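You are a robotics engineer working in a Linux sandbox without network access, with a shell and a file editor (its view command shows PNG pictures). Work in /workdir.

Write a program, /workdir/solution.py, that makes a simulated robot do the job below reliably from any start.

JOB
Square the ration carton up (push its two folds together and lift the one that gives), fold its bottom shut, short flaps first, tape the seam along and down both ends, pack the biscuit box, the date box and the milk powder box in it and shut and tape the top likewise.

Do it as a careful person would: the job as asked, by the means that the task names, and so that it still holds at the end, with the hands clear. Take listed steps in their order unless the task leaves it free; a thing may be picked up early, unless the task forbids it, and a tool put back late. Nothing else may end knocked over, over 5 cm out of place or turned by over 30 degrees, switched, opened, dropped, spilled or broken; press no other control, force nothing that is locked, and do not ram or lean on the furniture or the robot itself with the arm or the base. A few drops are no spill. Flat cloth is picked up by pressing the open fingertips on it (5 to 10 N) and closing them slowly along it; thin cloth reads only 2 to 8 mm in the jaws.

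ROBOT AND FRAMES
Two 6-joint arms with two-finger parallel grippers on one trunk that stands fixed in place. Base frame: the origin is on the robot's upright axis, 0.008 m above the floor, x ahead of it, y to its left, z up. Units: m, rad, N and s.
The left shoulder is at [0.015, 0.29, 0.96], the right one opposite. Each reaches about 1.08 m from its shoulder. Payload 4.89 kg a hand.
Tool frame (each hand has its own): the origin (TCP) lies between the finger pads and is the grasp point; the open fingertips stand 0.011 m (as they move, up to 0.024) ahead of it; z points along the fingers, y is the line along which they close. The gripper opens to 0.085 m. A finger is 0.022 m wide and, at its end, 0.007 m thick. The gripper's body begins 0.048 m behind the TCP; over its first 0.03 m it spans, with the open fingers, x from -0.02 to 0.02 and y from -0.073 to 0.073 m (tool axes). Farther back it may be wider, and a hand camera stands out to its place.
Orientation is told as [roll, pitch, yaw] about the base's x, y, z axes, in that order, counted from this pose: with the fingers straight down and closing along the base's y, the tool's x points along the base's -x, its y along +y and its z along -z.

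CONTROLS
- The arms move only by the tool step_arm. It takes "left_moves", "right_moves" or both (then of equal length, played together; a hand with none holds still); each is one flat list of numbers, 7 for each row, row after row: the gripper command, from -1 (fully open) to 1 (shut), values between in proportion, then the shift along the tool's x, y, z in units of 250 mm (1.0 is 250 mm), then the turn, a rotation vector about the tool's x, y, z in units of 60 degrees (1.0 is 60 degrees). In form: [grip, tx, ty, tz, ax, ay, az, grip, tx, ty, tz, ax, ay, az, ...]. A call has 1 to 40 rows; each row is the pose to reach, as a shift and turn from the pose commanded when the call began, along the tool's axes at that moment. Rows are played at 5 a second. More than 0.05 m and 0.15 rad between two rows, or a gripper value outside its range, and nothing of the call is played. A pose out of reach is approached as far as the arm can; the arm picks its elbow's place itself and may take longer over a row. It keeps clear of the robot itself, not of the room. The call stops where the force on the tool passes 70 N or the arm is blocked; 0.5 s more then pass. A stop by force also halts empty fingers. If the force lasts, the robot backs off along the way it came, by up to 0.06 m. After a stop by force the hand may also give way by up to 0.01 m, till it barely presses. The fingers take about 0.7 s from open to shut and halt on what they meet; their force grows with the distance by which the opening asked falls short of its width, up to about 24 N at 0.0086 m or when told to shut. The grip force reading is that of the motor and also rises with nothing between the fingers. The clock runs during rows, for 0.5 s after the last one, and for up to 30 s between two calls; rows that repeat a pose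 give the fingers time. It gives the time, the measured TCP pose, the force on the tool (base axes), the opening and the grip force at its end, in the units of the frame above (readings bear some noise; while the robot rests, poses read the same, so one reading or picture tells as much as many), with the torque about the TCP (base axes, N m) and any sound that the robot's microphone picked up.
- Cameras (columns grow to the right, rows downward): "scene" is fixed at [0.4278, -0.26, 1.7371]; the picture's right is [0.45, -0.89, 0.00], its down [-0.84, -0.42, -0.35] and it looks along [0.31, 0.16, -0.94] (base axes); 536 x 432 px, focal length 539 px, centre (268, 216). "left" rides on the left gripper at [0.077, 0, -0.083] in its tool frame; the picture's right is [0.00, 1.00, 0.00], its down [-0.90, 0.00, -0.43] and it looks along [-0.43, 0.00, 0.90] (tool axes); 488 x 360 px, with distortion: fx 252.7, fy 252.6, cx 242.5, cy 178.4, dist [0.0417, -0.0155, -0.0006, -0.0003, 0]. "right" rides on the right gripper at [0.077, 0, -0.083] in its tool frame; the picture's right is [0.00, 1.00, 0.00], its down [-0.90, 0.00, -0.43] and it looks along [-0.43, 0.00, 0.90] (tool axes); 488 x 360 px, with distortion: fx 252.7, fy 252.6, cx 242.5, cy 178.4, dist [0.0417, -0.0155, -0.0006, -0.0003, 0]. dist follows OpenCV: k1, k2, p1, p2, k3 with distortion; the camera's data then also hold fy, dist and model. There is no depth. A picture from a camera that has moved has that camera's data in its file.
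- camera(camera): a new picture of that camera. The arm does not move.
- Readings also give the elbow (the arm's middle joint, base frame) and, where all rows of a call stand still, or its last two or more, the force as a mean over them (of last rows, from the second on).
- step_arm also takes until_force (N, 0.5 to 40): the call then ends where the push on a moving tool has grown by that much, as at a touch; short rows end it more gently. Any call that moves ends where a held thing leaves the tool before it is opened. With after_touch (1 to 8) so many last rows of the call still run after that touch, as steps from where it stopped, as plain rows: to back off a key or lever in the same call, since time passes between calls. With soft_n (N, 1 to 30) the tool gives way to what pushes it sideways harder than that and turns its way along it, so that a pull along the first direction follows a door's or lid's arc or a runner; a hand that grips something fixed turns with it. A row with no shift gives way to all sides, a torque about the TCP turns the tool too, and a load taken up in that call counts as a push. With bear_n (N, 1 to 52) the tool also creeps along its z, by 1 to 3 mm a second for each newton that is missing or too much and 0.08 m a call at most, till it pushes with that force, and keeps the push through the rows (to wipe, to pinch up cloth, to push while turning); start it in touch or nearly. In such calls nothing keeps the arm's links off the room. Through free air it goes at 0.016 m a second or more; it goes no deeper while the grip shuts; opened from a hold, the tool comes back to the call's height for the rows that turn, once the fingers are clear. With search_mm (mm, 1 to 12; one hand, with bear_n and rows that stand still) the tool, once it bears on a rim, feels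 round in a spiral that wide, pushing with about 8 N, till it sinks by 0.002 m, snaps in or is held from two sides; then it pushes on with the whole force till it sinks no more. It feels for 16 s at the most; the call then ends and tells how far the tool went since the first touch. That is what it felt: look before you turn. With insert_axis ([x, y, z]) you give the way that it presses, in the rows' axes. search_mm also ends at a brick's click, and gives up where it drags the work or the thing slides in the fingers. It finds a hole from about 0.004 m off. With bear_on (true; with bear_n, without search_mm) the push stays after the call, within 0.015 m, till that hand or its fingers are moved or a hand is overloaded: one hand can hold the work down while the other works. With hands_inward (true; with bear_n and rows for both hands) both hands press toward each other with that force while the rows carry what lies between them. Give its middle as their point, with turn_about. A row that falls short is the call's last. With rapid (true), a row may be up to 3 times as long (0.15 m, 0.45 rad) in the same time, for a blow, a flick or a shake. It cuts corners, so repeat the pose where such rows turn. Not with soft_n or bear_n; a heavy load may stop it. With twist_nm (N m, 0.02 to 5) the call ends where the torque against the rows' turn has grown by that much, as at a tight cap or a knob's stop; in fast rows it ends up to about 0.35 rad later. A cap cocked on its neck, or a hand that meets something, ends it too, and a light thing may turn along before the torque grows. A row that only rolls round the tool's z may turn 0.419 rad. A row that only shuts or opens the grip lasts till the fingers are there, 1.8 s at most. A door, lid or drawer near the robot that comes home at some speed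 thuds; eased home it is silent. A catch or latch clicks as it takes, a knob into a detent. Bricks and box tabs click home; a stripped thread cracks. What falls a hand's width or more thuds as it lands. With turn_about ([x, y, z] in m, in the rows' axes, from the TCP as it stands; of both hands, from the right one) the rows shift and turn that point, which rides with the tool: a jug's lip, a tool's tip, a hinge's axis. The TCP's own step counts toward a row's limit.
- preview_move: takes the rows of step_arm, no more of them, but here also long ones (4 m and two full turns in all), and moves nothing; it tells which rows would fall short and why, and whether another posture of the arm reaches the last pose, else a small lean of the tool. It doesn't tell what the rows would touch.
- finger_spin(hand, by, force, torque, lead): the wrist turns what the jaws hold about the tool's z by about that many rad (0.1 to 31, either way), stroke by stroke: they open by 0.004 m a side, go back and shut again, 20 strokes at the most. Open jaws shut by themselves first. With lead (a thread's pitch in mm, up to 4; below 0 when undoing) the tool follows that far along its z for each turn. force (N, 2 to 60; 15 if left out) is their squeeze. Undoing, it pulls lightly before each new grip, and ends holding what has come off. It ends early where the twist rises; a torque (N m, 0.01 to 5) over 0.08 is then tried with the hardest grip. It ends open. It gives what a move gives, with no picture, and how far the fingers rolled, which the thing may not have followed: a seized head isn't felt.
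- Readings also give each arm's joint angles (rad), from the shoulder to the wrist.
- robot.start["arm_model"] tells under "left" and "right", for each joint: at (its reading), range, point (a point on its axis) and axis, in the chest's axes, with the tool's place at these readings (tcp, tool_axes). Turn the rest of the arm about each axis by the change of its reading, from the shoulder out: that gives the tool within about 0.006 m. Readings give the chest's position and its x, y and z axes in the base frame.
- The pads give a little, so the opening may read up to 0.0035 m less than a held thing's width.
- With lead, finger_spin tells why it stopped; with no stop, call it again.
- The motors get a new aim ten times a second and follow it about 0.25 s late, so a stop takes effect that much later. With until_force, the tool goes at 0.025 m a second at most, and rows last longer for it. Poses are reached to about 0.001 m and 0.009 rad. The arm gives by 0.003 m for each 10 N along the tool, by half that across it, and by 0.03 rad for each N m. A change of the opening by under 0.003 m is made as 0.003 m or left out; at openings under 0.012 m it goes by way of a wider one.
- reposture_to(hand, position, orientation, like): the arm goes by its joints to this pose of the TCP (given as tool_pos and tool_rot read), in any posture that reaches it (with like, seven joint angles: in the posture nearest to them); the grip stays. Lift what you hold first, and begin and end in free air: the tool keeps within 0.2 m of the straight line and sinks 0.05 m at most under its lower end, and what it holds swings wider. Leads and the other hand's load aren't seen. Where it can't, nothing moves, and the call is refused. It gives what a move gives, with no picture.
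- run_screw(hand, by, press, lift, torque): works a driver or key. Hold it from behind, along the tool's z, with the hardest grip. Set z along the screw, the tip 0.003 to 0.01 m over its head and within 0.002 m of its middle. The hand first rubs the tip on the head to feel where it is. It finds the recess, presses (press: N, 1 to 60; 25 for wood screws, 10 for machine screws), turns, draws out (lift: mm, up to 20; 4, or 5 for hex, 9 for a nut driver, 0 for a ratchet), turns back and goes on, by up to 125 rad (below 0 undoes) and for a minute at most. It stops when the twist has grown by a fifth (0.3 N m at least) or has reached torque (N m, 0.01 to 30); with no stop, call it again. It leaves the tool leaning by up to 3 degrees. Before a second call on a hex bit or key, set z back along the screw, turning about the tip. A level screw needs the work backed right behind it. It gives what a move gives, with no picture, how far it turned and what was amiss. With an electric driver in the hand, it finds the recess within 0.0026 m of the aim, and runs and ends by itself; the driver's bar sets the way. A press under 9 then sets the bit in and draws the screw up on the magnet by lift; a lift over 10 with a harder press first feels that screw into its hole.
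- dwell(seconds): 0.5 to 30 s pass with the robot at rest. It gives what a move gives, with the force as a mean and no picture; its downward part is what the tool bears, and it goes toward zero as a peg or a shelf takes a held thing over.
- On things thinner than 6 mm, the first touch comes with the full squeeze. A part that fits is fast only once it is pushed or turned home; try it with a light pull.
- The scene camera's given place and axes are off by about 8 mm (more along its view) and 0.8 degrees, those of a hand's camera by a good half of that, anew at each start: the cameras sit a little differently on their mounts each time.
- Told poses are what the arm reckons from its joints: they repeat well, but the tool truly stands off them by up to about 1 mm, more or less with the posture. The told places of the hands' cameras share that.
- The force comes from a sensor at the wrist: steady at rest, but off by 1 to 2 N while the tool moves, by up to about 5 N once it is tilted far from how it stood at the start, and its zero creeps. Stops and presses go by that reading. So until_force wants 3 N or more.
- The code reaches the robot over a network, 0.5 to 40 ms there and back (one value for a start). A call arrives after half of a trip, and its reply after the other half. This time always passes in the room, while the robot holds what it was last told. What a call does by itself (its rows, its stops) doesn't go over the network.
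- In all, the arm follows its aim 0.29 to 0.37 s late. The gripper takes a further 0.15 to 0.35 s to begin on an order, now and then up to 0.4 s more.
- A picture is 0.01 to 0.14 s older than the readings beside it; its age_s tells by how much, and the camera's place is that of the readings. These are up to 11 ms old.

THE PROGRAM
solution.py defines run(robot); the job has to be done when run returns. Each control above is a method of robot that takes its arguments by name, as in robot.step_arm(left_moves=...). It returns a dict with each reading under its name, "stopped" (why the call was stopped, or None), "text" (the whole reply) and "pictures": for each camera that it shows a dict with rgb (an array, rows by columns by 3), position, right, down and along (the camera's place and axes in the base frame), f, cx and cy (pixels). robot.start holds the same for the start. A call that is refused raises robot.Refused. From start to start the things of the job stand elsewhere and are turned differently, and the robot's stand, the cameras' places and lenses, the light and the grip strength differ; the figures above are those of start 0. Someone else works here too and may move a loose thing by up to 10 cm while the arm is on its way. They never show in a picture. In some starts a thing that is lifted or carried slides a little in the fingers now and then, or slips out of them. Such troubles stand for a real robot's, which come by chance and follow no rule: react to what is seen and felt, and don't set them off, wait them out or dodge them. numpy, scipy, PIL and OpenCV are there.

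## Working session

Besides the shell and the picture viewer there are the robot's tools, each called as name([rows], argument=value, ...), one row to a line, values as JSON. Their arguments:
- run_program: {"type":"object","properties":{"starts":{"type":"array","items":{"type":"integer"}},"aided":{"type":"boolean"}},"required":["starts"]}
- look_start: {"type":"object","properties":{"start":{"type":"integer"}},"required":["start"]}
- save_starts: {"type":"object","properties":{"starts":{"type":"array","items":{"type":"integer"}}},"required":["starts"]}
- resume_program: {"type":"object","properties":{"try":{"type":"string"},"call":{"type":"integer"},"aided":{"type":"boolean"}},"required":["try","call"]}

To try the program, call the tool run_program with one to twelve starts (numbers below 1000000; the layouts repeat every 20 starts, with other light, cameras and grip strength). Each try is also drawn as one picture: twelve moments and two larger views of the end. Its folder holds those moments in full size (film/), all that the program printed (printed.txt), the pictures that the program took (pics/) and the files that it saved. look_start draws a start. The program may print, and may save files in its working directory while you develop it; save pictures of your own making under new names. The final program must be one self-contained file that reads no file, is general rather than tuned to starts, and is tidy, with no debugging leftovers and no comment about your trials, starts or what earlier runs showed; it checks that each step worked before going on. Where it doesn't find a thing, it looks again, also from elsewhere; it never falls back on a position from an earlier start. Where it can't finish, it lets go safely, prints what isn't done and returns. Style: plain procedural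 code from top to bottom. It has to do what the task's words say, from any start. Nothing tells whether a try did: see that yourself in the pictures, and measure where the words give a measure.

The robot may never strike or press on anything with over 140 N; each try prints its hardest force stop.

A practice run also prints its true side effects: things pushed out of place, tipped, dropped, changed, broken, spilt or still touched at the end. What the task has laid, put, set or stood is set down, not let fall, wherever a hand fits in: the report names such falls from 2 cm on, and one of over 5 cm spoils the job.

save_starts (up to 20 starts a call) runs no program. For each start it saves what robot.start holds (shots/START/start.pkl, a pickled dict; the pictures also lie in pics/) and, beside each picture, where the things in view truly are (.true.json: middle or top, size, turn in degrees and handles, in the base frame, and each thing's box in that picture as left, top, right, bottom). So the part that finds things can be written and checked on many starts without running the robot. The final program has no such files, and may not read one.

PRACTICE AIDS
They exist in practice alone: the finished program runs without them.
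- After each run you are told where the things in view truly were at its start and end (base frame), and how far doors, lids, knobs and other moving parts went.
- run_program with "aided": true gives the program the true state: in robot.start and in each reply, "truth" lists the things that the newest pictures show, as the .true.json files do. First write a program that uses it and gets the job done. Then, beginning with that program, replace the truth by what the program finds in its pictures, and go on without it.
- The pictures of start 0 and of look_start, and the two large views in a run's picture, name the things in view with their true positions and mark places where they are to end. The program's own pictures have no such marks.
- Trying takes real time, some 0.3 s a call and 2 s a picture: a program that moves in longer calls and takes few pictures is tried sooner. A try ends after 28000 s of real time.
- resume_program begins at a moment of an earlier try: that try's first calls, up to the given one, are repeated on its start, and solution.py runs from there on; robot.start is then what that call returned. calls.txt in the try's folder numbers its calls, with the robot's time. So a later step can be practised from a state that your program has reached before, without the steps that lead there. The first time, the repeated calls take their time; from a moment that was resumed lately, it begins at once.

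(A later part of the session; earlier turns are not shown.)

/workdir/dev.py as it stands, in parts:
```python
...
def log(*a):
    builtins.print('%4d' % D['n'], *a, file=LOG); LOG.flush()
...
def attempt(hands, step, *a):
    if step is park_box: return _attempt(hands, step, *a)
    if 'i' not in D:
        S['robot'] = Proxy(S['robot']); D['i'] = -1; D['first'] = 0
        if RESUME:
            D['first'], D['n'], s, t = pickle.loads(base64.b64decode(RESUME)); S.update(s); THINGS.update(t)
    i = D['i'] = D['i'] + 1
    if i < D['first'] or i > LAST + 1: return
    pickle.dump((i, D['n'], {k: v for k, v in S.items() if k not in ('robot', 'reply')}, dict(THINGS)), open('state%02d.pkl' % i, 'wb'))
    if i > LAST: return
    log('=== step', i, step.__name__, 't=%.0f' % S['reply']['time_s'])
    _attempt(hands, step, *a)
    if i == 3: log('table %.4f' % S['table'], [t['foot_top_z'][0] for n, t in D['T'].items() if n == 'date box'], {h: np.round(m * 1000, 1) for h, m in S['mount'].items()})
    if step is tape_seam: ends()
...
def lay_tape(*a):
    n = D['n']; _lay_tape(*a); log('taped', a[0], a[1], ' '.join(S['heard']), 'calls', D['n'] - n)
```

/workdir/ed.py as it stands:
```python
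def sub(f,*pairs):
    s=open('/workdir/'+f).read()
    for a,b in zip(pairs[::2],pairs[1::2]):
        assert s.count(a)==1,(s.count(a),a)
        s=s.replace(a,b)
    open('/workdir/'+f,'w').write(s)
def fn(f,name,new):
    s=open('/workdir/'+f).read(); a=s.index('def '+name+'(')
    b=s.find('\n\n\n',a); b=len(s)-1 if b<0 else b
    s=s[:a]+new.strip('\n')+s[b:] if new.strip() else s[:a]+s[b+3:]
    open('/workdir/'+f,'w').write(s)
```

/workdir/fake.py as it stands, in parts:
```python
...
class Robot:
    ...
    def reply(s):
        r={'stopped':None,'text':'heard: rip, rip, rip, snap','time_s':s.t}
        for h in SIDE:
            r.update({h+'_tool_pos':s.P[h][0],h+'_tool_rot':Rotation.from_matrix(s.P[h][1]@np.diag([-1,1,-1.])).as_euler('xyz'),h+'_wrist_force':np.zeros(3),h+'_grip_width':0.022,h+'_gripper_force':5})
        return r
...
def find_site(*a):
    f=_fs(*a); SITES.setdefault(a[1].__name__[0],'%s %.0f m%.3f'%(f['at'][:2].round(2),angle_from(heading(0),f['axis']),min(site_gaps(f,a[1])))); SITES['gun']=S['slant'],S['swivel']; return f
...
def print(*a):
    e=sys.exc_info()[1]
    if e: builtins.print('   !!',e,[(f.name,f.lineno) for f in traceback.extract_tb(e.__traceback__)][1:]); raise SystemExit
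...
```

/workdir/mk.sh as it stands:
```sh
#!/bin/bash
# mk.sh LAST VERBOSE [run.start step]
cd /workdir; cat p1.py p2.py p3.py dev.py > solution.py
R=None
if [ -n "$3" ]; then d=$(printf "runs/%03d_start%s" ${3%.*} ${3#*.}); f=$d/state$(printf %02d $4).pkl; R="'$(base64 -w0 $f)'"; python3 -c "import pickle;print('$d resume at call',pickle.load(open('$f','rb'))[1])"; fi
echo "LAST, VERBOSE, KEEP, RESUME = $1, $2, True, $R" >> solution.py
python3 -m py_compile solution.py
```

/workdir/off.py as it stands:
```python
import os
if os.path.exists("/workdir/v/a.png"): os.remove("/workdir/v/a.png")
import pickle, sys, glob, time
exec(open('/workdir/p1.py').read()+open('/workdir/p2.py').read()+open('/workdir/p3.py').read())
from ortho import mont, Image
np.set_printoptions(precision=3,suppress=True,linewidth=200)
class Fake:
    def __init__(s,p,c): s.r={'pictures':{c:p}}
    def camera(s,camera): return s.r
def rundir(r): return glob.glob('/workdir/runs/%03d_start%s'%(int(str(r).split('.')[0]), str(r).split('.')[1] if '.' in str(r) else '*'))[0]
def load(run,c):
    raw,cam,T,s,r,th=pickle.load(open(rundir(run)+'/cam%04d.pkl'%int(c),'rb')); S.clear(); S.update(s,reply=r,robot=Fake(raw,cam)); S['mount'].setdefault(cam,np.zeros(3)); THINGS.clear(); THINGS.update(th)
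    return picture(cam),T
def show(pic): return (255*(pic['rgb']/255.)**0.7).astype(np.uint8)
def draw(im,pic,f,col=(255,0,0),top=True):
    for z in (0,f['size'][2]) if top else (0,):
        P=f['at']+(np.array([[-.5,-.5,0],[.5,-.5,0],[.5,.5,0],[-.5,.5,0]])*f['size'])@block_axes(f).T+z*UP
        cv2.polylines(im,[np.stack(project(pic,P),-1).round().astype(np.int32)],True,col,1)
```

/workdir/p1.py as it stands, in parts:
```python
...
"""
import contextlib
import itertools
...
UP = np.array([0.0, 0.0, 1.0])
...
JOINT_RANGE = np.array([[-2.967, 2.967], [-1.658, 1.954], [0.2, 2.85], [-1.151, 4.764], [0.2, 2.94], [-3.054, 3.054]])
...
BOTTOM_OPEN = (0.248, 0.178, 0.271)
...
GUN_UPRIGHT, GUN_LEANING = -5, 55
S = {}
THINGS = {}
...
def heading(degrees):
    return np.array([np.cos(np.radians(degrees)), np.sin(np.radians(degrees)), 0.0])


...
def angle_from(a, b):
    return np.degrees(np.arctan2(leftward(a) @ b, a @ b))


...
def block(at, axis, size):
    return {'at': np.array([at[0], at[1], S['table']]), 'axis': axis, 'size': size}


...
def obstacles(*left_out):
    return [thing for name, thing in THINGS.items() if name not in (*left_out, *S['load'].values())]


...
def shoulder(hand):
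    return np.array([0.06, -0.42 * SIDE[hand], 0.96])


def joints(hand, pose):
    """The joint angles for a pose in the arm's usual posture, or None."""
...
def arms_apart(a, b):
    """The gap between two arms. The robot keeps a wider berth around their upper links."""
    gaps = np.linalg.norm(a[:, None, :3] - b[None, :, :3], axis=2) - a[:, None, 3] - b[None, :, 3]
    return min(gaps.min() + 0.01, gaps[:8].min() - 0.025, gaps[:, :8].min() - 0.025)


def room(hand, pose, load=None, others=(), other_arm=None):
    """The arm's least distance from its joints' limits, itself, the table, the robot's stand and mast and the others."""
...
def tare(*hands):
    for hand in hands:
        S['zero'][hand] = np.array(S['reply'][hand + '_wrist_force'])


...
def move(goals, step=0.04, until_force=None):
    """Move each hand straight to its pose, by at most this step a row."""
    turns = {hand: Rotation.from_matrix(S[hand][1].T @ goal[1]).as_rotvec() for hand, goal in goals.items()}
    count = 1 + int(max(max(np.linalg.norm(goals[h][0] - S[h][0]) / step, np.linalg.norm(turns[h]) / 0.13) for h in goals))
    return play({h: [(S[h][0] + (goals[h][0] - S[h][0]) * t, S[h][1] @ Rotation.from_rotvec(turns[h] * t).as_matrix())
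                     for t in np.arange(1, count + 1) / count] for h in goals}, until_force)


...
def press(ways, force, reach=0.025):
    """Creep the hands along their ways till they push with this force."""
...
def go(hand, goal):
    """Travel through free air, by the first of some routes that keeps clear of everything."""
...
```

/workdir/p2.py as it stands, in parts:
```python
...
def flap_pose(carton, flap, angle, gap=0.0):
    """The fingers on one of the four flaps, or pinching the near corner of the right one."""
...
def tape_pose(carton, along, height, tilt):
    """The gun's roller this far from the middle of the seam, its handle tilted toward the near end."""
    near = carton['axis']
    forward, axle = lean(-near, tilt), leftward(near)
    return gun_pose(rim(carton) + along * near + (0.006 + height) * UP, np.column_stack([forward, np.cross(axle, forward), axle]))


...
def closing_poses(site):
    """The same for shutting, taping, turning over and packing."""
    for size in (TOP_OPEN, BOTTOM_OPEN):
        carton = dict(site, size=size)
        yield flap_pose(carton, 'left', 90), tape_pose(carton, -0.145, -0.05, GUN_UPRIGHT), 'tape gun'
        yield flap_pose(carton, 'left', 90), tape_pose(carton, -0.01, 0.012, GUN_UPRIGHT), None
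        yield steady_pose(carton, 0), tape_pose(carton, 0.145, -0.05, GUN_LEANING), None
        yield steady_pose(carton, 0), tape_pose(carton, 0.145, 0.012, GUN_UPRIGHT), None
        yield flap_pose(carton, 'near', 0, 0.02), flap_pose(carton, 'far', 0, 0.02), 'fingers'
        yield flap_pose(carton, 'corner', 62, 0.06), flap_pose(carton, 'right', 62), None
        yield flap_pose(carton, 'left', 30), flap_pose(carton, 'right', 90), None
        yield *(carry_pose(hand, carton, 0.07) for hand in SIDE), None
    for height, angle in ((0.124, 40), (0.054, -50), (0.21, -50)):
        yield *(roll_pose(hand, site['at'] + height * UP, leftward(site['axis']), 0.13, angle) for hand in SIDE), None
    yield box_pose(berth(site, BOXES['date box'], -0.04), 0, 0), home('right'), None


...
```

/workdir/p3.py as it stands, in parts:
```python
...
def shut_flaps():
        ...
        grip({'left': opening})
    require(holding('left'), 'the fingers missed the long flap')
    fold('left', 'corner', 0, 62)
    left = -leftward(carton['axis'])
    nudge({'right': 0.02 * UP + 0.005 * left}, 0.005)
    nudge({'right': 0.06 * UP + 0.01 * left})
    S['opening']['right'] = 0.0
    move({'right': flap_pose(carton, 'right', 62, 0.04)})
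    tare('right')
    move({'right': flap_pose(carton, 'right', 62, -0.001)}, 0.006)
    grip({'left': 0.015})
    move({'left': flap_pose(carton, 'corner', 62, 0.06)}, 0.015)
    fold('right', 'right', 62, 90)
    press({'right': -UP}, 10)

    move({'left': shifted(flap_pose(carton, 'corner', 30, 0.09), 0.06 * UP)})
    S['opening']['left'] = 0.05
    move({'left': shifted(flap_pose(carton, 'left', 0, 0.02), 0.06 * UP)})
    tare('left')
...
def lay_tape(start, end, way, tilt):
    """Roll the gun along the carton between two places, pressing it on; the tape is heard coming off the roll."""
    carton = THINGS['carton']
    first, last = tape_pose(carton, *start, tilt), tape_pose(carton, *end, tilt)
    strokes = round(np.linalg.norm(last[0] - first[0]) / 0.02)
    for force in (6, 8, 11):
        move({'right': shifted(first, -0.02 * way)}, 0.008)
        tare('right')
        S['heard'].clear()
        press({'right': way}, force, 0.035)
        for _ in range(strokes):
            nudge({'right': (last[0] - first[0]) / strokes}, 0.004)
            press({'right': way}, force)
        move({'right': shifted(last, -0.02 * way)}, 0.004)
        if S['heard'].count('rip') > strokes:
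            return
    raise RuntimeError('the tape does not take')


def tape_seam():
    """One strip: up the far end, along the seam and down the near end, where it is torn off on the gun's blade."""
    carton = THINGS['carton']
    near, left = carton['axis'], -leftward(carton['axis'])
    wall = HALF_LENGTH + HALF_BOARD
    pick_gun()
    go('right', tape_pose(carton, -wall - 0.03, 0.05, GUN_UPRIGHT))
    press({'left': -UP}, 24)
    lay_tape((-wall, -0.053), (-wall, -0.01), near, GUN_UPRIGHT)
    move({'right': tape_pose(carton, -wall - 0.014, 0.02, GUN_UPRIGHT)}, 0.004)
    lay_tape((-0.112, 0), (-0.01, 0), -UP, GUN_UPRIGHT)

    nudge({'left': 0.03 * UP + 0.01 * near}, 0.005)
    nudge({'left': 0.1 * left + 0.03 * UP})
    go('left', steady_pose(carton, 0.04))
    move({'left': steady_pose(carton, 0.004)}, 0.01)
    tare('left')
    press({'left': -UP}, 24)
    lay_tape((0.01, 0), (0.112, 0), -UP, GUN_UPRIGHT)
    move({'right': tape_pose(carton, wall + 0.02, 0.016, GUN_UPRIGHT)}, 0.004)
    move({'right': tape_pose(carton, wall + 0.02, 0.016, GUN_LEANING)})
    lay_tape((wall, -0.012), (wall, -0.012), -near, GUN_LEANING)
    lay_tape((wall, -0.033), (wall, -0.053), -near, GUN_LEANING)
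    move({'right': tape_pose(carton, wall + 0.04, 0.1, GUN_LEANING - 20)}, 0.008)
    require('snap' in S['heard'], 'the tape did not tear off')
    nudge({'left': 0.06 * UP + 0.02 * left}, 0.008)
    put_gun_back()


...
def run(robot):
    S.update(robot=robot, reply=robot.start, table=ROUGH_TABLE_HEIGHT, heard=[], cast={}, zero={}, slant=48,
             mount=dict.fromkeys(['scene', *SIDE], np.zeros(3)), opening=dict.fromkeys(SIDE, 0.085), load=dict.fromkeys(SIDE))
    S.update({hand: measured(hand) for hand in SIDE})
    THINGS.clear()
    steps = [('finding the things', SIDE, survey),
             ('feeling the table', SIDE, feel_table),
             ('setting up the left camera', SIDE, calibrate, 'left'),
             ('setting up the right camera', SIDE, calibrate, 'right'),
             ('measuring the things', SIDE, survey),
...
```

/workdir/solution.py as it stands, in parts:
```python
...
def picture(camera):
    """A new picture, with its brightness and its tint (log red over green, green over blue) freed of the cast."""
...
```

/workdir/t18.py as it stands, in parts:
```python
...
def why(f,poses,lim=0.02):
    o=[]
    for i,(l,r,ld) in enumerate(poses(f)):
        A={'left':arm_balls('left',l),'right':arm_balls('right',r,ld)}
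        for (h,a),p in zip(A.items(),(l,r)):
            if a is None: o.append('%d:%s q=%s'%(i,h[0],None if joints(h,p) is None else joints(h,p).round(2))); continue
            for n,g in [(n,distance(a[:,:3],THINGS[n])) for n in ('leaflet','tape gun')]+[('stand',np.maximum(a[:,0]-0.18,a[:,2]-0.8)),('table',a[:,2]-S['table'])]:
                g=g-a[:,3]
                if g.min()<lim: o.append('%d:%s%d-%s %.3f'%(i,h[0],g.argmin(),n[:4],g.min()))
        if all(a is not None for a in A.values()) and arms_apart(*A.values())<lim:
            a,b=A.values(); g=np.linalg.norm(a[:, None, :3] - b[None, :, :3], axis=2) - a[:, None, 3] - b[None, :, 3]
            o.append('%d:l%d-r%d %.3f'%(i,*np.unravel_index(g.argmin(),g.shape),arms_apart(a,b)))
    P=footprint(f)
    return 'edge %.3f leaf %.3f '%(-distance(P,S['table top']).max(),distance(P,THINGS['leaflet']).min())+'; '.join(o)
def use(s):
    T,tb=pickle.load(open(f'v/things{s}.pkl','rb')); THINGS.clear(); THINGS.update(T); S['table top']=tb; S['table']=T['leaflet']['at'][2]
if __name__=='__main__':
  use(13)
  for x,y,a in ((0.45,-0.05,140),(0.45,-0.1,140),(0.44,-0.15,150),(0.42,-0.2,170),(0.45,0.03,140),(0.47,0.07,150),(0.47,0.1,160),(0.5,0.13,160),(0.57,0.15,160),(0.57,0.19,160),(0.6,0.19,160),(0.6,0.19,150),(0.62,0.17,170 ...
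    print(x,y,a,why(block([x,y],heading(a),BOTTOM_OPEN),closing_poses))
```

View /workdir/v/a.png

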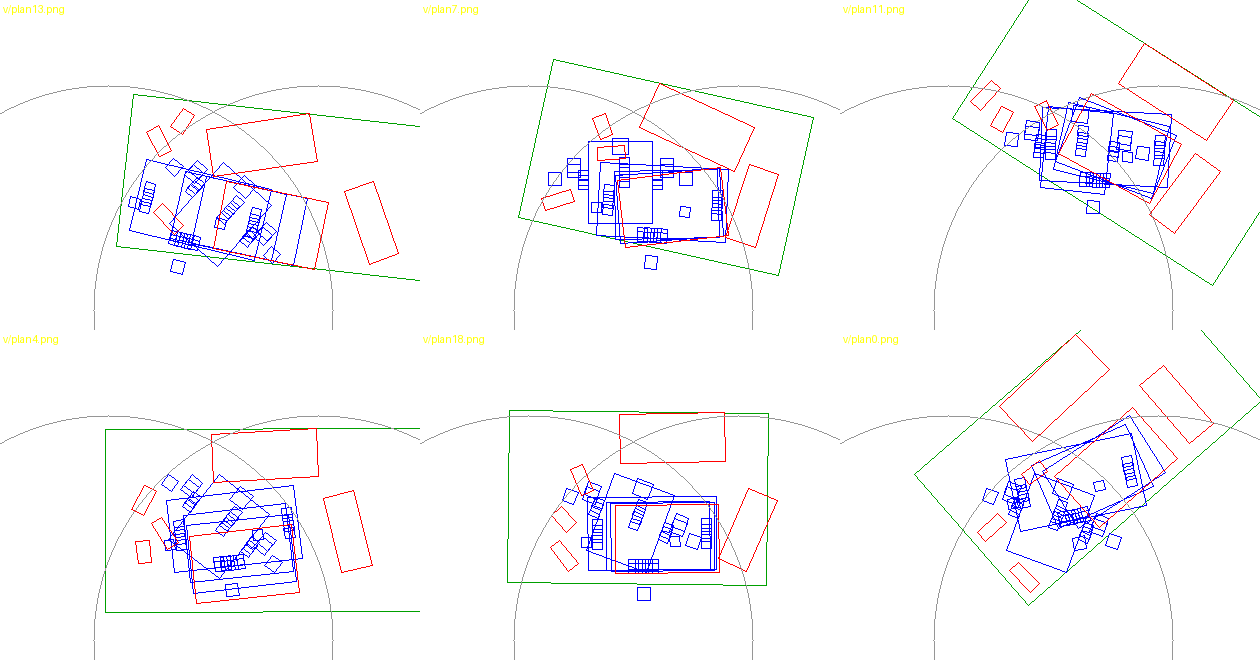

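```bash
cd /workdir && cat > e.py <<'EOF'
from ed import *
sub('t18.py',"a[:,2]-0.8)","a[:,2]-0.82)",
"""        if all(a is not None for a in A.values()) and""","""            q=joints(h,p); m=0.3*np.minimum(q-JOINT_RANGE[:,0],JOINT_RANGE[:,1]-q)
            for n,g in (('pillar',np.linalg.norm(np.maximum(a[16,:3]-shoulder(h),[-1,-1,0]))-0.157),('own',arms_apart(a[:8],a[21:31])-0.017),('far',0.1*q[2]**2),('q%d'%m.argmin(),m.min())):
                if g<lim: o.append('%d:%s-%s %.3f'%(i,h[0],n,g))
        if all(a is not None for a in A.values()) and""")
s=open('/workdir/t18.py').read(); s=s[:s.index("if __name__")]+'''if __name__=='__main__':
  for n in sys.argv[1:]:
    n,S['slant']=map(int,n.split(':')); use(n)
    for wish,poses in ((THINGS['carton'],squaring_poses),(block([0.53, 0.03], heading(160), BOTTOM_OPEN),closing_poses)):
        f=find_site(wish,poses); print(n,f['at'],angle_from(heading(0),f['axis']).round(),why(f,poses))
'''
open('/workdir/t18.py','w').write(s)
EOF
python3 e.py; python3 t18.py 13:48 7:16 11:44
```

```text
13 [0.46  0.05  0.731] -102.0 edge 0.026 leaf 0.015 0:l17-stan 0.013; 1:l17-stan 0.013; 2:l17-stan 0.013; 3:l30-stan 0.018; 4:l30-stan 0.018
13 [ 0.45  -0.035  0.731] 136.0 edge 0.027 leaf 0.001 2:l1-r23 0.007; 4:l-pillar 0.005; 10:l2-r23 0.002; 16:r-pillar 0.008; 16:r-own 0.006; 17:l21-leaf 0.010; 17:r-pillar 0.008
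7 [ 0.491 -0.119  0.74 ] -93.0 edge 0.015 leaf 0.031 
7 [0.57 0.05 0.74] 180.0 edge 0.083 leaf 0.084 2:r19-stan 0.009; 5:l-own 0.011; 17:r21-leaf 0.009
11 [ 0.712 -0.209  0.74 ] -93.0 edge 0.011 leaf 0.022 
11 [ 0.7   -0.095  0.74 ] 174.0 edge 0.010 leaf 0.165 18:l-far 0.019
```

```bash
cd /workdir && cat > e.py <<'EOF'
from ed import *
sub('p3.py',"""        tare('right')
        S['heard'].clear()
""","""        tare('right')
""","""        if S['heard'].count('rip') > strokes:
""","""        if S['heard'].pop('rip', 0) > strokes:
""","""    go('right', tape_pose(carton, -wall - 0.03, 0.05, GUN_UPRIGHT))
    press({'left': -UP}, 24)
    lay_tape((-wall, -0.053), (-wall, -0.01), near, GUN_UPRIGHT)
    move({'right': tape_pose(carton, -wall - 0.014, 0.02, GUN_UPRIGHT)}, 0.004)
""","""    for tilt in np.linspace(-40, GUN_UPRIGHT, 6):
        poses = [tape_pose(carton, -wall - 0.025, height, tilt) for height in (0.05, -0.053)]
        if all(room('right', pose, 'tape gun', obstacles('carton')) > 0.012 for pose in poses):
            break
    go('right', poses[0])
    press({'left': -UP}, 24)
    S['heard'].clear()
    lay_tape((-wall, -0.053), (-wall, -0.01), near, tilt)
    move({'right': tape_pose(carton, -wall - 0.018, 0.02, tilt)}, 0.004)
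    move({'right': tape_pose(carton, -wall - 0.014, 0.02, GUN_UPRIGHT)})
""","heard=[]","heard=collections.Counter()")
sub('p1.py',"import contextlib","import collections\nimport contextlib","S['heard'] += re.findall(r'\\w+', ' '.join(re.findall(r'heard: (.*)', reply['text'])))","S['heard'].update(re.findall(r'\\w+', ' '.join(re.findall(r'heard: (.*)', reply['text']))))")
sub('p2.py',"""        yield flap_pose(carton, 'left', 90), tape_pose(carton, -0.145, -0.05, GUN_UPRIGHT), 'tape gun'
""","""        for height in (-0.053, 0.05):
            yield flap_pose(carton, 'left', 90), tape_pose(carton, -0.149, height, GUN_UPRIGHT), 'tape gun'
""")
sub('dev.py',"log('taped', a[0], a[1], ' '.join(S['heard']), ","log('taped', a[0], a[1], a[3], S['slant'], ")
EOF
python3 e.py; grep site runs/044_start7/log.txt; ./mk.sh 99 1 44.7 9
```

```text
  32 === step 5 choose_sites t=88
  36 site [ 0.5   -0.135] -93 off 0.063 margin 0.028 28 0
  36 site [0.53 0.03] 160 off 0.000 margin 0.026 28 0
runs/044_start7 resume at call 196
```

```bash
cd /workdir && python3 - <<'EOF'
from ed import *
sub('dev.py',"S.update(s); THINGS","S.update(s, heard=S['heard']); THINGS")
EOF
./mk.sh 99 1 44.7 9
```

```text
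runs/044_start7 resume at call 196
```

resume_program(try="044_start7", call=196, aided=true)

```text
start 7: the program ran to its end; ended at 1023 s after 300 calls; force stops 0; side effects: none; picture: runs/046_start7/film.png
truly, at the start (base frame, m): biscuit box middle [0.526, 0.202, 0.75], turned -42.0 degrees; ration carton inside top [0.427, -0.074, 0.82], turned -83.0 degrees; date box middle [0.803, 0.128, 0.748], turned -159.0 degrees; milk powder box middle [0.684, 0.091, 0.752], turned -87.0 degrees; leaflet middle [0.814, -0.226, 0.865], turned -112.0 degrees; ration carton back top flap middle [0.585, -0.226, 0.744], turned to 0.0 degrees (shut 90.0, open 0.0); ration carton back wall middle [0.492, -0.237, 0.744], turned to 178.0 degrees (shut 90.0, open 0.0); red tape gun middle [0.487, -0.475, 0.761], turned -8.0 degrees; ration carton back bottom flap middle [0.399, -0.249, 0.744], turned to 0.0 degrees (shut 90.0, open 0.0); ration carton front top flap middle [0.564, -0.057, 0.734], turned to 0.0 degrees (shut 90.0, open 0.0); ration carton left top flap middle [0.556, -0.023, 0.741], turned to 0.0 degrees (shut 90.0, open 0.0); ration carton left wall middle [0.466, -0.034, 0.741], turned to 2.0 degrees (shut 90.0, open 0.0); ration carton front bottom flap middle [0.378, -0.081, 0.734], turned to 0.0 degrees (shut 90.0, open 0.0)
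truly, at the end (base frame, m): ration carton middle [0.495, -0.048, 0.868], turned -18.0 degrees; biscuit box middle [0.506, 0.262, 0.75], turned -42.0 degrees; ration carton inside top [0.523, 0.034, 0.913], turned -18.0 degrees; date box middle [0.803, 0.128, 0.748], turned -159.0 degrees; milk powder box middle [0.744, 0.25, 0.752], turned -88.0 degrees
truly, parts that move: ration carton back top flap turns from 90 (shut) to 0 (open) degrees: 0 at the start, 0 to 2.7 on the way, 2.7 at the end; ration carton back wall turns from 90 (shut) to 0 (open) degrees: 178 at the start, 45 to 178 on the way, 90.5 at the end; ration carton back bottom flap turns from 90 (shut) to 0 (open) degrees: 0 at the start, 0 to 90.3 on the way, 52.2 at the end; ration carton front top flap turns from 90 (shut) to 0 (open) degrees: 0 at the start, -0.6 to 1.6 on the way, 1.4 at the end; ration carton left top flap turns from 90 (shut) to 0 (open) degrees: 0 at the start, 0 to 0 on the way, -0 at the end; ration carton left wall turns from 90 (shut) to 0 (open) degrees: 2 at the start, 2 to 135 on the way, 89.5 at the end; ration carton front bottom flap turns from 90 (shut) to 0 (open) degrees: 0 at the start, 0 to 90.3 on the way, 52.1 at the end; ration carton left bottom flap turns from 90 (shut) to 0 (open) degrees: 0 at the start, -0.5 to 92.8 on the way, 87.8 at the end
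Trying again, since the tape does not take
Trying again, since the tape does not take
Trying again, since the tape does not take
Stopped, since the tape does not take. Not done: taping the bottom, tipping the carton on its end, standing it upright, bringing it within reach, packing the biscuit box, packing the date box, packing the milk powder box, shutting the top, taping the top.
```

```bash
cd /workdir && head -50 runs/046_start7/log.txt | cut -c1-200
```

```text
 196 === step 9 tape_seam t=533
 198 see tape gun [ 0.489 -0.475] -8 h0.058 fit 0.84 ERR [2. 0.] mm 0.3 deg 
 200 see tape gun [ 0.489 -0.476] -8 h0.058 fit 0.82 ERR [ 2. -1.] mm 0.2 deg 
 203 grip {'right': 0.0} [(0.0221, 36.0)]
 206 press left 23.0/24 went 0.0 calls 0 [0.483 0.049 0.943]
 217 press right 5.1/6 went 17.5 calls 10 [ 0.791 -0.064  0.995]
 219 press right 5.0/6 went 0.6 calls 1 [ 0.791 -0.064  1.016]
 222 press right 6.1/6 went 1.2 calls 2 [ 0.789 -0.064  1.038]
 233 press right 7.8/8 went 19.7 calls 9 [ 0.789 -0.064  0.995]
 236 press right 7.5/8 went 1.6 calls 2 [ 0.788 -0.063  1.016]
 238 press right 8.0/8 went 0.9 calls 1 [ 0.788 -0.062  1.038]
 250 press right 10.5/11 went 25.5 calls 10 [ 0.786 -0.062  0.996]
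 254 press right 10.4/11 went 2.8 calls 3 [ 0.783 -0.062  1.017]
 257 press right 10.7/11 went 1.3 calls 2 [ 0.782 -0.062  1.038]
 258 PRINT Trying again, since the tape does not take [('tape_seam', 1230), ('lay_tape', 1396), ('lay_tape', 1214)] [[-2.6, 0.0, 23.0], [-1.2, -5.0, -3.0]]
 264 grip {'right': 0.055} [(0.0547, 0.1)]
 270 see tape gun [ 0.489 -0.474] -7 h0.058 fit 0.81 ERR [2. 0.] mm 0.8 deg 
 273 see tape gun [ 0.488 -0.476] -7 h0.058 fit 0.82 ERR [ 2. -2.] mm 0.6 deg 
 276 grip {'right': 0.0} [(0.0221, 35.5)]
 283 press left 24.1/24 went 10.2 calls 3 [0.482 0.049 0.943]
 292 press right 4.9/6 went 14.4 calls 8 [ 0.792 -0.064  0.994]
 294 press right 5.1/6 went 0.8 calls 1 [ 0.792 -0.064  1.016]
 295 press right 5.0/6 went 0.0 calls 0 [ 0.792 -0.063  1.038]
 305 press right 7.4/8 went 17.3 calls 8 [ 0.79  -0.064  0.995]
 309 press right 6.9/8 went 2.5 calls 3 [ 0.788 -0.064  1.017]
 313 press right 8.2/8 went 1.6 calls 3 [ 0.787 -0.063  1.038]
 324 press right 10.4/11 went 21.8 calls 9 [ 0.787 -0.063  0.995]
 328 press right 9.8/11 went 1.9 calls 3 [ 0.786 -0.062  1.017]
 329 press right 9.8/11 went 0.0 calls 0 [ 0.785 -0.062  1.038]
 330 PRINT Trying again, since the tape does not take [('tape_seam', 1230), ('lay_tape', 1396), ('lay_tape', 1214)] [[-3.1, 0.2, 23.4], [-0.9, -5.6, -3.0]]
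 336 grip {'right': 0.055} [(0.0557, 0.2)]
 342 see tape gun [ 0.49  -0.474] -7 h0.058 fit 0.84 ERR [2. 1.] mm 0.5 deg 
 345 see tape gun [ 0.489 -0.475] -7 h0.058 fit 0.83 ERR [ 1. -1.] mm -0.1 deg 
 348 grip {'right': 0.0} [(0.0221, 35.6)]
 355 press left 24.1/24 went 10.2 calls 3 [0.482 0.048 0.943]
 366 press right 5.5/6 went 17.8 calls 10 [ 0.789 -0.064  0.995]
 369 press right 6.3/6 went 1.2 calls 2 [ 0.788 -0.063  1.017]
 371 press right 5.7/6 went 0.5 calls 1 [ 0.788 -0.062  1.038]
 386 press right 7.5/8 went 21.2 calls 13 [ 0.786 -0.063  0.996]
 388 press right 6.9/8 went 0.5 calls 1 [ 0.786 -0.063  1.017]
 390 press right 6.9/8 went 0.5 calls 1 [ 0.786 -0.062  1.038]
 403 press right 11.0/11 went 24.4 calls 11 [ 0.784 -0.064  0.996]
 406 press right 10.0/11 went 1.6 calls 2 [ 0.783 -0.062  1.017]
 409 press right 11.0/11 went 1.2 calls 2 [ 0.783 -0.062  1.038]
 410 PRINT Trying again, since the tape does not take [('tape_seam', 1230), ('lay_tape', 1396), ('lay_tape', 1214)] [[-4.5, 1.8, 23.9], [-0.5, -4.8, -3.3]]
 416 grip {'right': 0.055} [(0.0557, 0.1)]
 422 see tape gun [ 0.491 -0.474] -6 h0.058 fit 0.84 ERR [ 3. -0.] mm 1.2 deg 
 425 see tape gun [ 0.49  -0.475] -6 h0.058 fit 0.82 ERR [ 3. -1.] mm 0.8 deg 
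 428 grip {'right': 0.0} [(0.0221, 35.6)]
 435 press left 24.6/24 went 10.5 calls 3 [0.482 0.047 0.943]
```

```bash
cd /workdir && cat vp.py; ls runs/046_start7/film; python3 vp.py 2 46.7:259
```

```text
# vp.py scale run:call ... : raw pictures
from off import *
ims=[Image.fromarray(show(load(*c.split(':'))[0])) for c in sys.argv[2:]]
mont(ims,'v/a.png',min(len(ims),3),float(sys.argv[1]),sys.argv[2:])
00_0s.png
01_48s.png
02_96s.png
03_123s.png
04_176s.png
05_251s.png
06_392s.png
07_548s.png
08_727s.png
09_819s.png
10_909s.png
11_1023s.png
```

View /workdir/runs/046_start7/film.png

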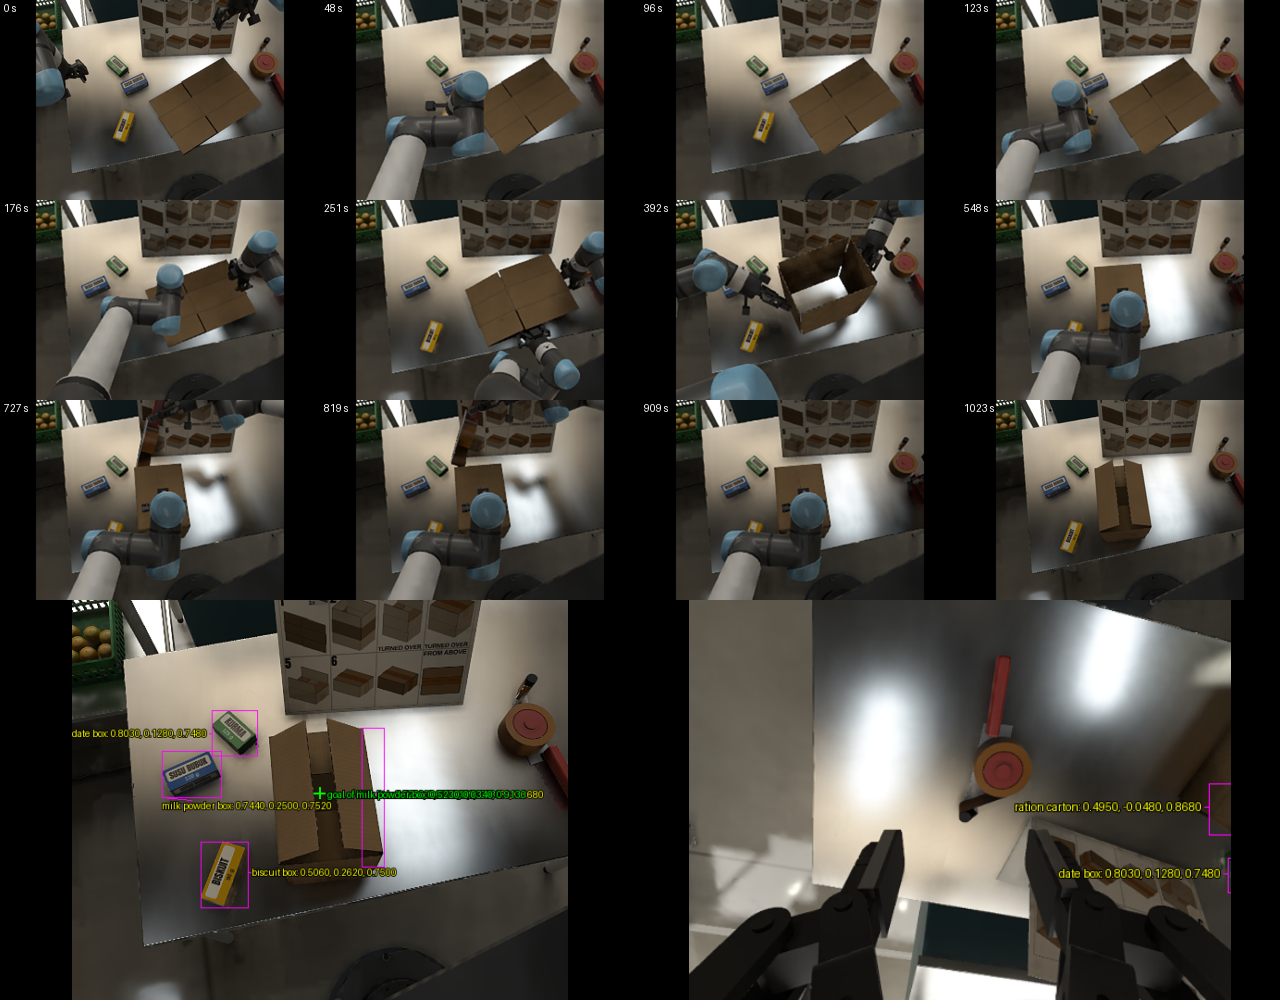

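View /workdir/v/a.png

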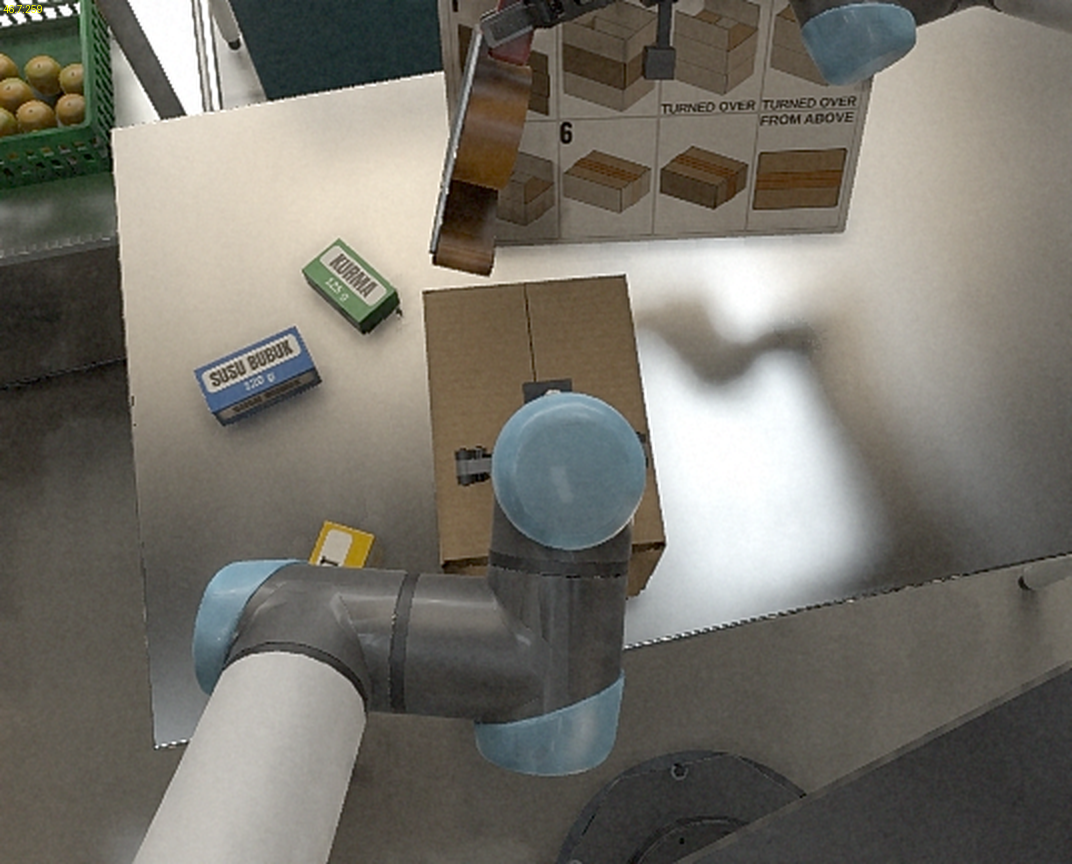

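```bash
cd /workdir && ./mk.sh 99 1 44.7 9 && cat >> solution.py <<'EOF'
def lay_tape(*a):
    for c in ('right','left','scene'): picture(c)
    raise SystemExit
EOF
cp solution.py /tmp/s7.py
```

```text
runs/044_start7 resume at call 196
```

resume_program(try="044_start7", call=196, aided=true)

```text
start 7: the program ran to its end; ended at 563 s after 13 calls; force stops 0; side effects: ration carton back bottom is still touched; ration carton front bottom is still touched; ration gun is still touched; picture: runs/047_start7/film.png
truly, at the start (base frame, m): biscuit box middle [0.526, 0.202, 0.75], turned -42.0 degrees; ration carton inside top [0.427, -0.074, 0.82], turned -83.0 degrees; date box middle [0.803, 0.128, 0.748], turned -159.0 degrees; milk powder box middle [0.684, 0.091, 0.752], turned -87.0 degrees; leaflet middle [0.814, -0.226, 0.865], turned -112.0 degrees; ration carton back top flap middle [0.585, -0.226, 0.744], turned to 0.0 degrees (shut 90.0, open 0.0); ration carton back wall middle [0.492, -0.237, 0.744], turned to 178.0 degrees (shut 90.0, open 0.0); red tape gun middle [0.487, -0.475, 0.761], turned -8.0 degrees; ration carton back bottom flap middle [0.399, -0.249, 0.744], turned to 0.0 degrees (shut 90.0, open 0.0); ration carton front top flap middle [0.564, -0.057, 0.734], turned to 0.0 degrees (shut 90.0, open 0.0); ration carton left top flap middle [0.556, -0.023, 0.741], turned to 0.0 degrees (shut 90.0, open 0.0); ration carton left wall middle [0.466, -0.034, 0.741], turned to 2.0 degrees (shut 90.0, open 0.0); ration carton front bottom flap middle [0.378, -0.081, 0.734], turned to 0.0 degrees (shut 90.0, open 0.0)
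truly, at the end (base frame, m): ration carton middle [0.499, -0.046, 0.868], turned -19.0 degrees; biscuit box middle [0.506, 0.262, 0.75], turned -42.0 degrees; ration carton inside top [0.527, 0.036, 0.913], turned -19.0 degrees; date box middle [0.803, 0.128, 0.748], turned -159.0 degrees; milk powder box middle [0.744, 0.25, 0.752], turned -88.0 degrees; ration carton left bottom flap middle [0.454, 0.061, 0.915], turned to 90.0 degrees (shut 90.0, open 0.0); ration carton front bottom flap middle [0.513, -0.005, 0.919], turned to 90.3 degrees (shut 90.0, open 0.0); ration carton back bottom flap middle [0.544, 0.076, 0.919], turned to 90.3 degrees (shut 90.0, open 0.0); red tape gun middle [0.797, -0.05, 1.047], turned 132.0 degrees; ration carton left wall middle [0.413, 0.076, 0.868], turned to 89.3 degrees (shut 90.0, open 0.0); ration carton back wall middle [0.558, 0.117, 0.868], turned to 90.7 degrees (shut 90.0, open 0.0); ration carton right bottom flap middle [0.603, 0.01, 0.915], turned to 90.0 degrees (shut 90.0, open 0.0); ration carton left top flap middle [0.413, 0.076, 0.778], turned to -0.0 degrees (shut 90.0, open 0.0); ration carton right wall middle [0.643, -0.005, 0.868], turned to 89.3 degrees (shut 90.0, open 0.0); ration carton right top flap middle [0.643, -0.005, 0.779], turned to 0.0 degrees (shut 90.0, open 0.0); leaflet middle [0.814, -0.226, 0.865], turned -112.0 degrees
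truly, parts that move: ration carton back top flap turns from 90 (shut) to 0 (open) degrees: 0 at the start, 0 to 0 on the way, 0 at the end; ration carton back wall turns from 90 (shut) to 0 (open) degrees: 178 at the start, 90.7 to 178 on the way, 90.7 at the end; ration carton back bottom flap turns from 90 (shut) to 0 (open) degrees: 0 at the start, 0 to 90.3 on the way, 90.3 at the end; ration carton front top flap turns from 90 (shut) to 0 (open) degrees: 0 at the start, -0.5 to 0 on the way, -0.5 at the end; ration carton left top flap turns from 90 (shut) to 0 (open) degrees: 0 at the start, 0 to 0 on the way, -0 at the end; ration carton left wall turns from 90 (shut) to 0 (open) degrees: 2 at the start, 2 to 89.3 on the way, 89.3 at the end; ration carton front bottom flap turns from 90 (shut) to 0 (open) degrees: 0 at the start, 0 to 90.3 on the way, 90.3 at the end; ration carton left bottom flap turns from 90 (shut) to 0 (open) degrees: 90 at the start, 90 to 90 on the way, 90 at the end
```

```bash
cd /workdir && ./mk.sh 99 1 44.11 9 && cat >> solution.py <<'EOF'
_lt = lay_tape
def lay_tape(*a):
    for c in ('right',): picture(c)
    _lt(*a)
EOF
```

```text
runs/044_start11 resume at call 215
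```

resume_program(try="044_start11", call=215, aided=true)

```text
start 11: the program ran to its end; ended at 1374 s after 389 calls; force stops 0; side effects: none; picture: runs/048_start11/film.png
truly, at the start (base frame, m): biscuit box middle [0.819, 0.042, 0.753], turned -12.0 degrees; ration carton inside top [0.713, -0.16, 0.824], turned -118.0 degrees; date box middle [0.824, 0.218, 0.751], turned 150.0 degrees; milk powder box middle [0.936, -0.039, 0.755], turned 27.0 degrees; red tape gun middle [0.532, -0.514, 0.764], turned -35.0 degrees; ration carton back wall middle [0.671, -0.331, 0.747], turned to 178.0 degrees (shut 90.0, open 0.0); ration carton right bottom flap middle [0.576, -0.319, 0.74], turned to -0.0 degrees (shut 90.0, open 0.0); ration carton back bottom flap middle [0.589, -0.286, 0.747], turned to 0.0 degrees (shut 90.0, open 0.0); ration carton back top flap middle [0.754, -0.375, 0.747], turned to 0.0 degrees (shut 90.0, open 0.0); ration carton left bottom flap middle [0.69, -0.107, 0.744], turned to 0.0 degrees (shut 90.0, open 0.0); ration carton front bottom flap middle [0.67, -0.136, 0.737], turned to 0.0 degrees (shut 90.0, open 0.0); leaflet middle [0.948, -0.451, 0.868], turned -124.0 degrees; ration carton front top flap middle [0.835, -0.226, 0.737], turned to 0.0 degrees (shut 90.0, open 0.0); ration carton left wall middle [0.769, -0.15, 0.744], turned to 2.0 degrees (shut 90.0, open 0.0)
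truly, at the end (base frame, m): ration carton middle [0.659, -0.213, 0.788], turned 174.0 degrees; milk powder box middle [0.668, -0.135, 0.759], turned -95.0 degrees
truly, parts that move: ration carton back wall turns from 90 (shut) to 0 (open) degrees: 178 at the start, 45 to 178 on the way, 89.7 at the end; ration carton right bottom flap turns from 90 (shut) to 0 (open) degrees: -0 at the start, -0.5 to 92.8 on the way, 89.7 at the end; ration carton back bottom flap turns from 90 (shut) to 0 (open) degrees: 0 at the start, 0 to 90.3 on the way, 90 at the end; ration carton back top flap turns from 90 (shut) to 0 (open) degrees: 0 at the start, 0 to 90.3 on the way, 90.2 at the end; ration carton left bottom flap turns from 90 (shut) to 0 (open) degrees: 0 at the start, -0.4 to 92.5 on the way, 89.7 at the end; ration carton front bottom flap turns from 90 (shut) to 0 (open) degrees: 0 at the start, 0 to 90.3 on the way, 90 at the end; ration carton front top flap turns from 90 (shut) to 0 (open) degrees: 0 at the start, -0.6 to 90.3 on the way, 90.2 at the end; ration carton left wall turns from 90 (shut) to 0 (open) degrees: 2 at the start, 2 to 135 on the way, 90.3 at the end
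The carton is packed and taped.
```

```bash
cd /workdir && ls runs/047_start7/cam* runs/048_start11/cam* | tr '\n' ' '; grep -E "taped|PRINT|press right" runs/048_start11/log.txt | head -40; python3 vp.py 0.9 47.7:207 47.7:208 47.7:209 $(ls runs/048_start11/cam* | sed -n '3,5p' | sed 's/.*cam0*\(.*\).pkl/48.11:\1/')
```

```text
runs/047_start7/cam0198.pkl runs/047_start7/cam0200.pkl runs/047_start7/cam0207.pkl runs/047_start7/cam0208.pkl runs/047_start7/cam0209.pkl runs/048_start11/cam0217.pkl runs/048_start11/cam0219.pkl runs/048_start11/cam0225.pkl runs/048_start11/cam0250.pkl runs/048_start11/cam0284.pkl runs/048_start11/cam0309.pkl runs/048_start11/cam0317.pkl runs/048_start11/cam0337.pkl runs/048_start11/cam0341.pkl runs/048_start11/cam0344.pkl runs/048_start11/cam0347.pkl runs/048_start11/cam0363.pkl runs/048_start11/cam0365.pkl runs/048_start11/cam0381.pkl runs/048_start11/cam0383.pkl runs/048_start11/cam0387.pkl runs/048_start11/cam0388.pkl runs/048_start11/cam0391.pkl runs/048_start11/cam0394.pkl runs/048_start11/cam0407.pkl runs/048_start11/cam0408.pkl runs/048_start11/cam0410.pkl runs/048_start11/cam0412.pkl runs/048_start11/cam0424.pkl runs/048_start11/cam0425.pkl runs/048_start11/cam0435.pkl runs/048_start11/cam0437.pkl runs/048_start11/cam0450.pkl runs/048_start11/cam0488.pkl runs/048_start11/cam0490.pkl runs/048_start11/cam0496.pkl runs/048_start11/cam0516.pkl runs/048_start11/cam0546.pkl runs/048_start11/cam0566.pkl runs/048_start11/cam0575.pkl runs/048_start11/cam0597.pkl runs/048_start11/cam0599.pkl runs/048_start11/cam0602.pkl  242 press right 5.2/6 went 21.5 calls 16 [ 0.847 -0.16   1.061]
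 243 press right 5.0/6 went 0.0 calls 0 [ 0.846 -0.16   1.082]
 246 press right 5.2/6 went 1.0 calls 2 [ 0.846 -0.16   1.104]
 247 taped (-0.124, -0.053) (-0.124, -0.01) -5.0 40 calls 22
 258 press right 5.5/6 went 12.8 calls 7 [ 0.835 -0.158  1.123]
 262 press right 6.2/6 went -0.1 calls 3 [ 0.814 -0.155  1.122]
 264 press right 7.0/6 went -0.4 calls 1 [ 0.794 -0.153  1.122]
 265 press right 5.6/6 went 0.0 calls 0 [ 0.774 -0.15   1.122]
 267 press right 6.0/6 went 0.9 calls 1 [ 0.753 -0.147  1.122]
 272 press right 6.2/6 went -0.5 calls 4 [ 0.734 -0.145  1.122]
 273 taped (-0.112, 0) (-0.01, 0) -5 40 calls 23
 292 press right 5.9/6 went 12.4 calls 7 [ 0.713 -0.142  1.122]
 296 press right 6.3/6 went -0.4 calls 3 [ 0.693 -0.139  1.122]
 297 press right 6.7/6 went 0.0 calls 0 [ 0.673 -0.137  1.122]
 301 press right 6.4/6 went -0.1 calls 3 [ 0.653 -0.134  1.122]
 304 press right 6.8/6 went 0.2 calls 2 [ 0.633 -0.131  1.122]
 305 press right 6.7/6 went 0.0 calls 0 [ 0.613 -0.128  1.122]
 306 taped (0.01, 0) (0.112, 0) -5 40 calls 22
 315 press right 5.6/6 went 7.7 calls 5 [ 0.402 -0.098  1.049]
 316 taped (0.124, -0.012) (0.124, -0.012) 55 40 calls 7
 323 press right 5.5/6 went 8.2 calls 5 [ 0.401 -0.098  1.028]
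 324 press right 6.2/6 went 0.0 calls 0 [ 0.401 -0.098  1.008]
 325 taped (0.124, -0.033) (0.124, -0.053) 55 40 calls 8
 476 press right 9.0/10 went 5.5 calls 6 [ 0.695 -0.173  0.866]
 507 press right 5.0/6 went 14.6 calls 10 [ 0.87  -0.158  0.97 ]
 511 press right 5.1/6 went 1.5 calls 3 [ 0.87  -0.158  0.992]
 512 press right 5.2/6 went 0.0 calls 0 [ 0.87  -0.158  1.012]
 513 taped (-0.124, -0.053) (-0.124, -0.01) -12.0 48 calls 17
 524 press right 7.0/6 went 13.2 calls 7 [ 0.828 -0.152  1.039]
 526 press right 6.8/6 went -0.7 calls 1 [ 0.809 -0.15   1.039]
 527 press right 6.9/6 went 0.0 calls 0 [ 0.789 -0.148  1.039]
 528 press right 6.9/6 went 0.0 calls 0 [ 0.768 -0.146  1.039]
 529 press right 6.9/6 went 0.0 calls 0 [ 0.748 -0.143  1.039]
 534 press right 6.5/6 went 0.8 calls 4 [ 0.728 -0.14   1.039]
 535 taped (-0.112, 0) (-0.01, 0) -5 48 calls 19
 554 press right 6.0/6 went 12.7 calls 7 [ 0.708 -0.137  1.039]
 556 press right 6.9/6 went -0.4 calls 1 [ 0.688 -0.135  1.039]
 557 press right 7.0/6 went 0.0 calls 0 [ 0.668 -0.133  1.039]
 558 press right 7.0/6 went 0.0 calls 0 [ 0.647 -0.131  1.039]
 561 press right 6.2/6 went 0.3 calls 2 [ 0.627 -0.128  1.039]
```

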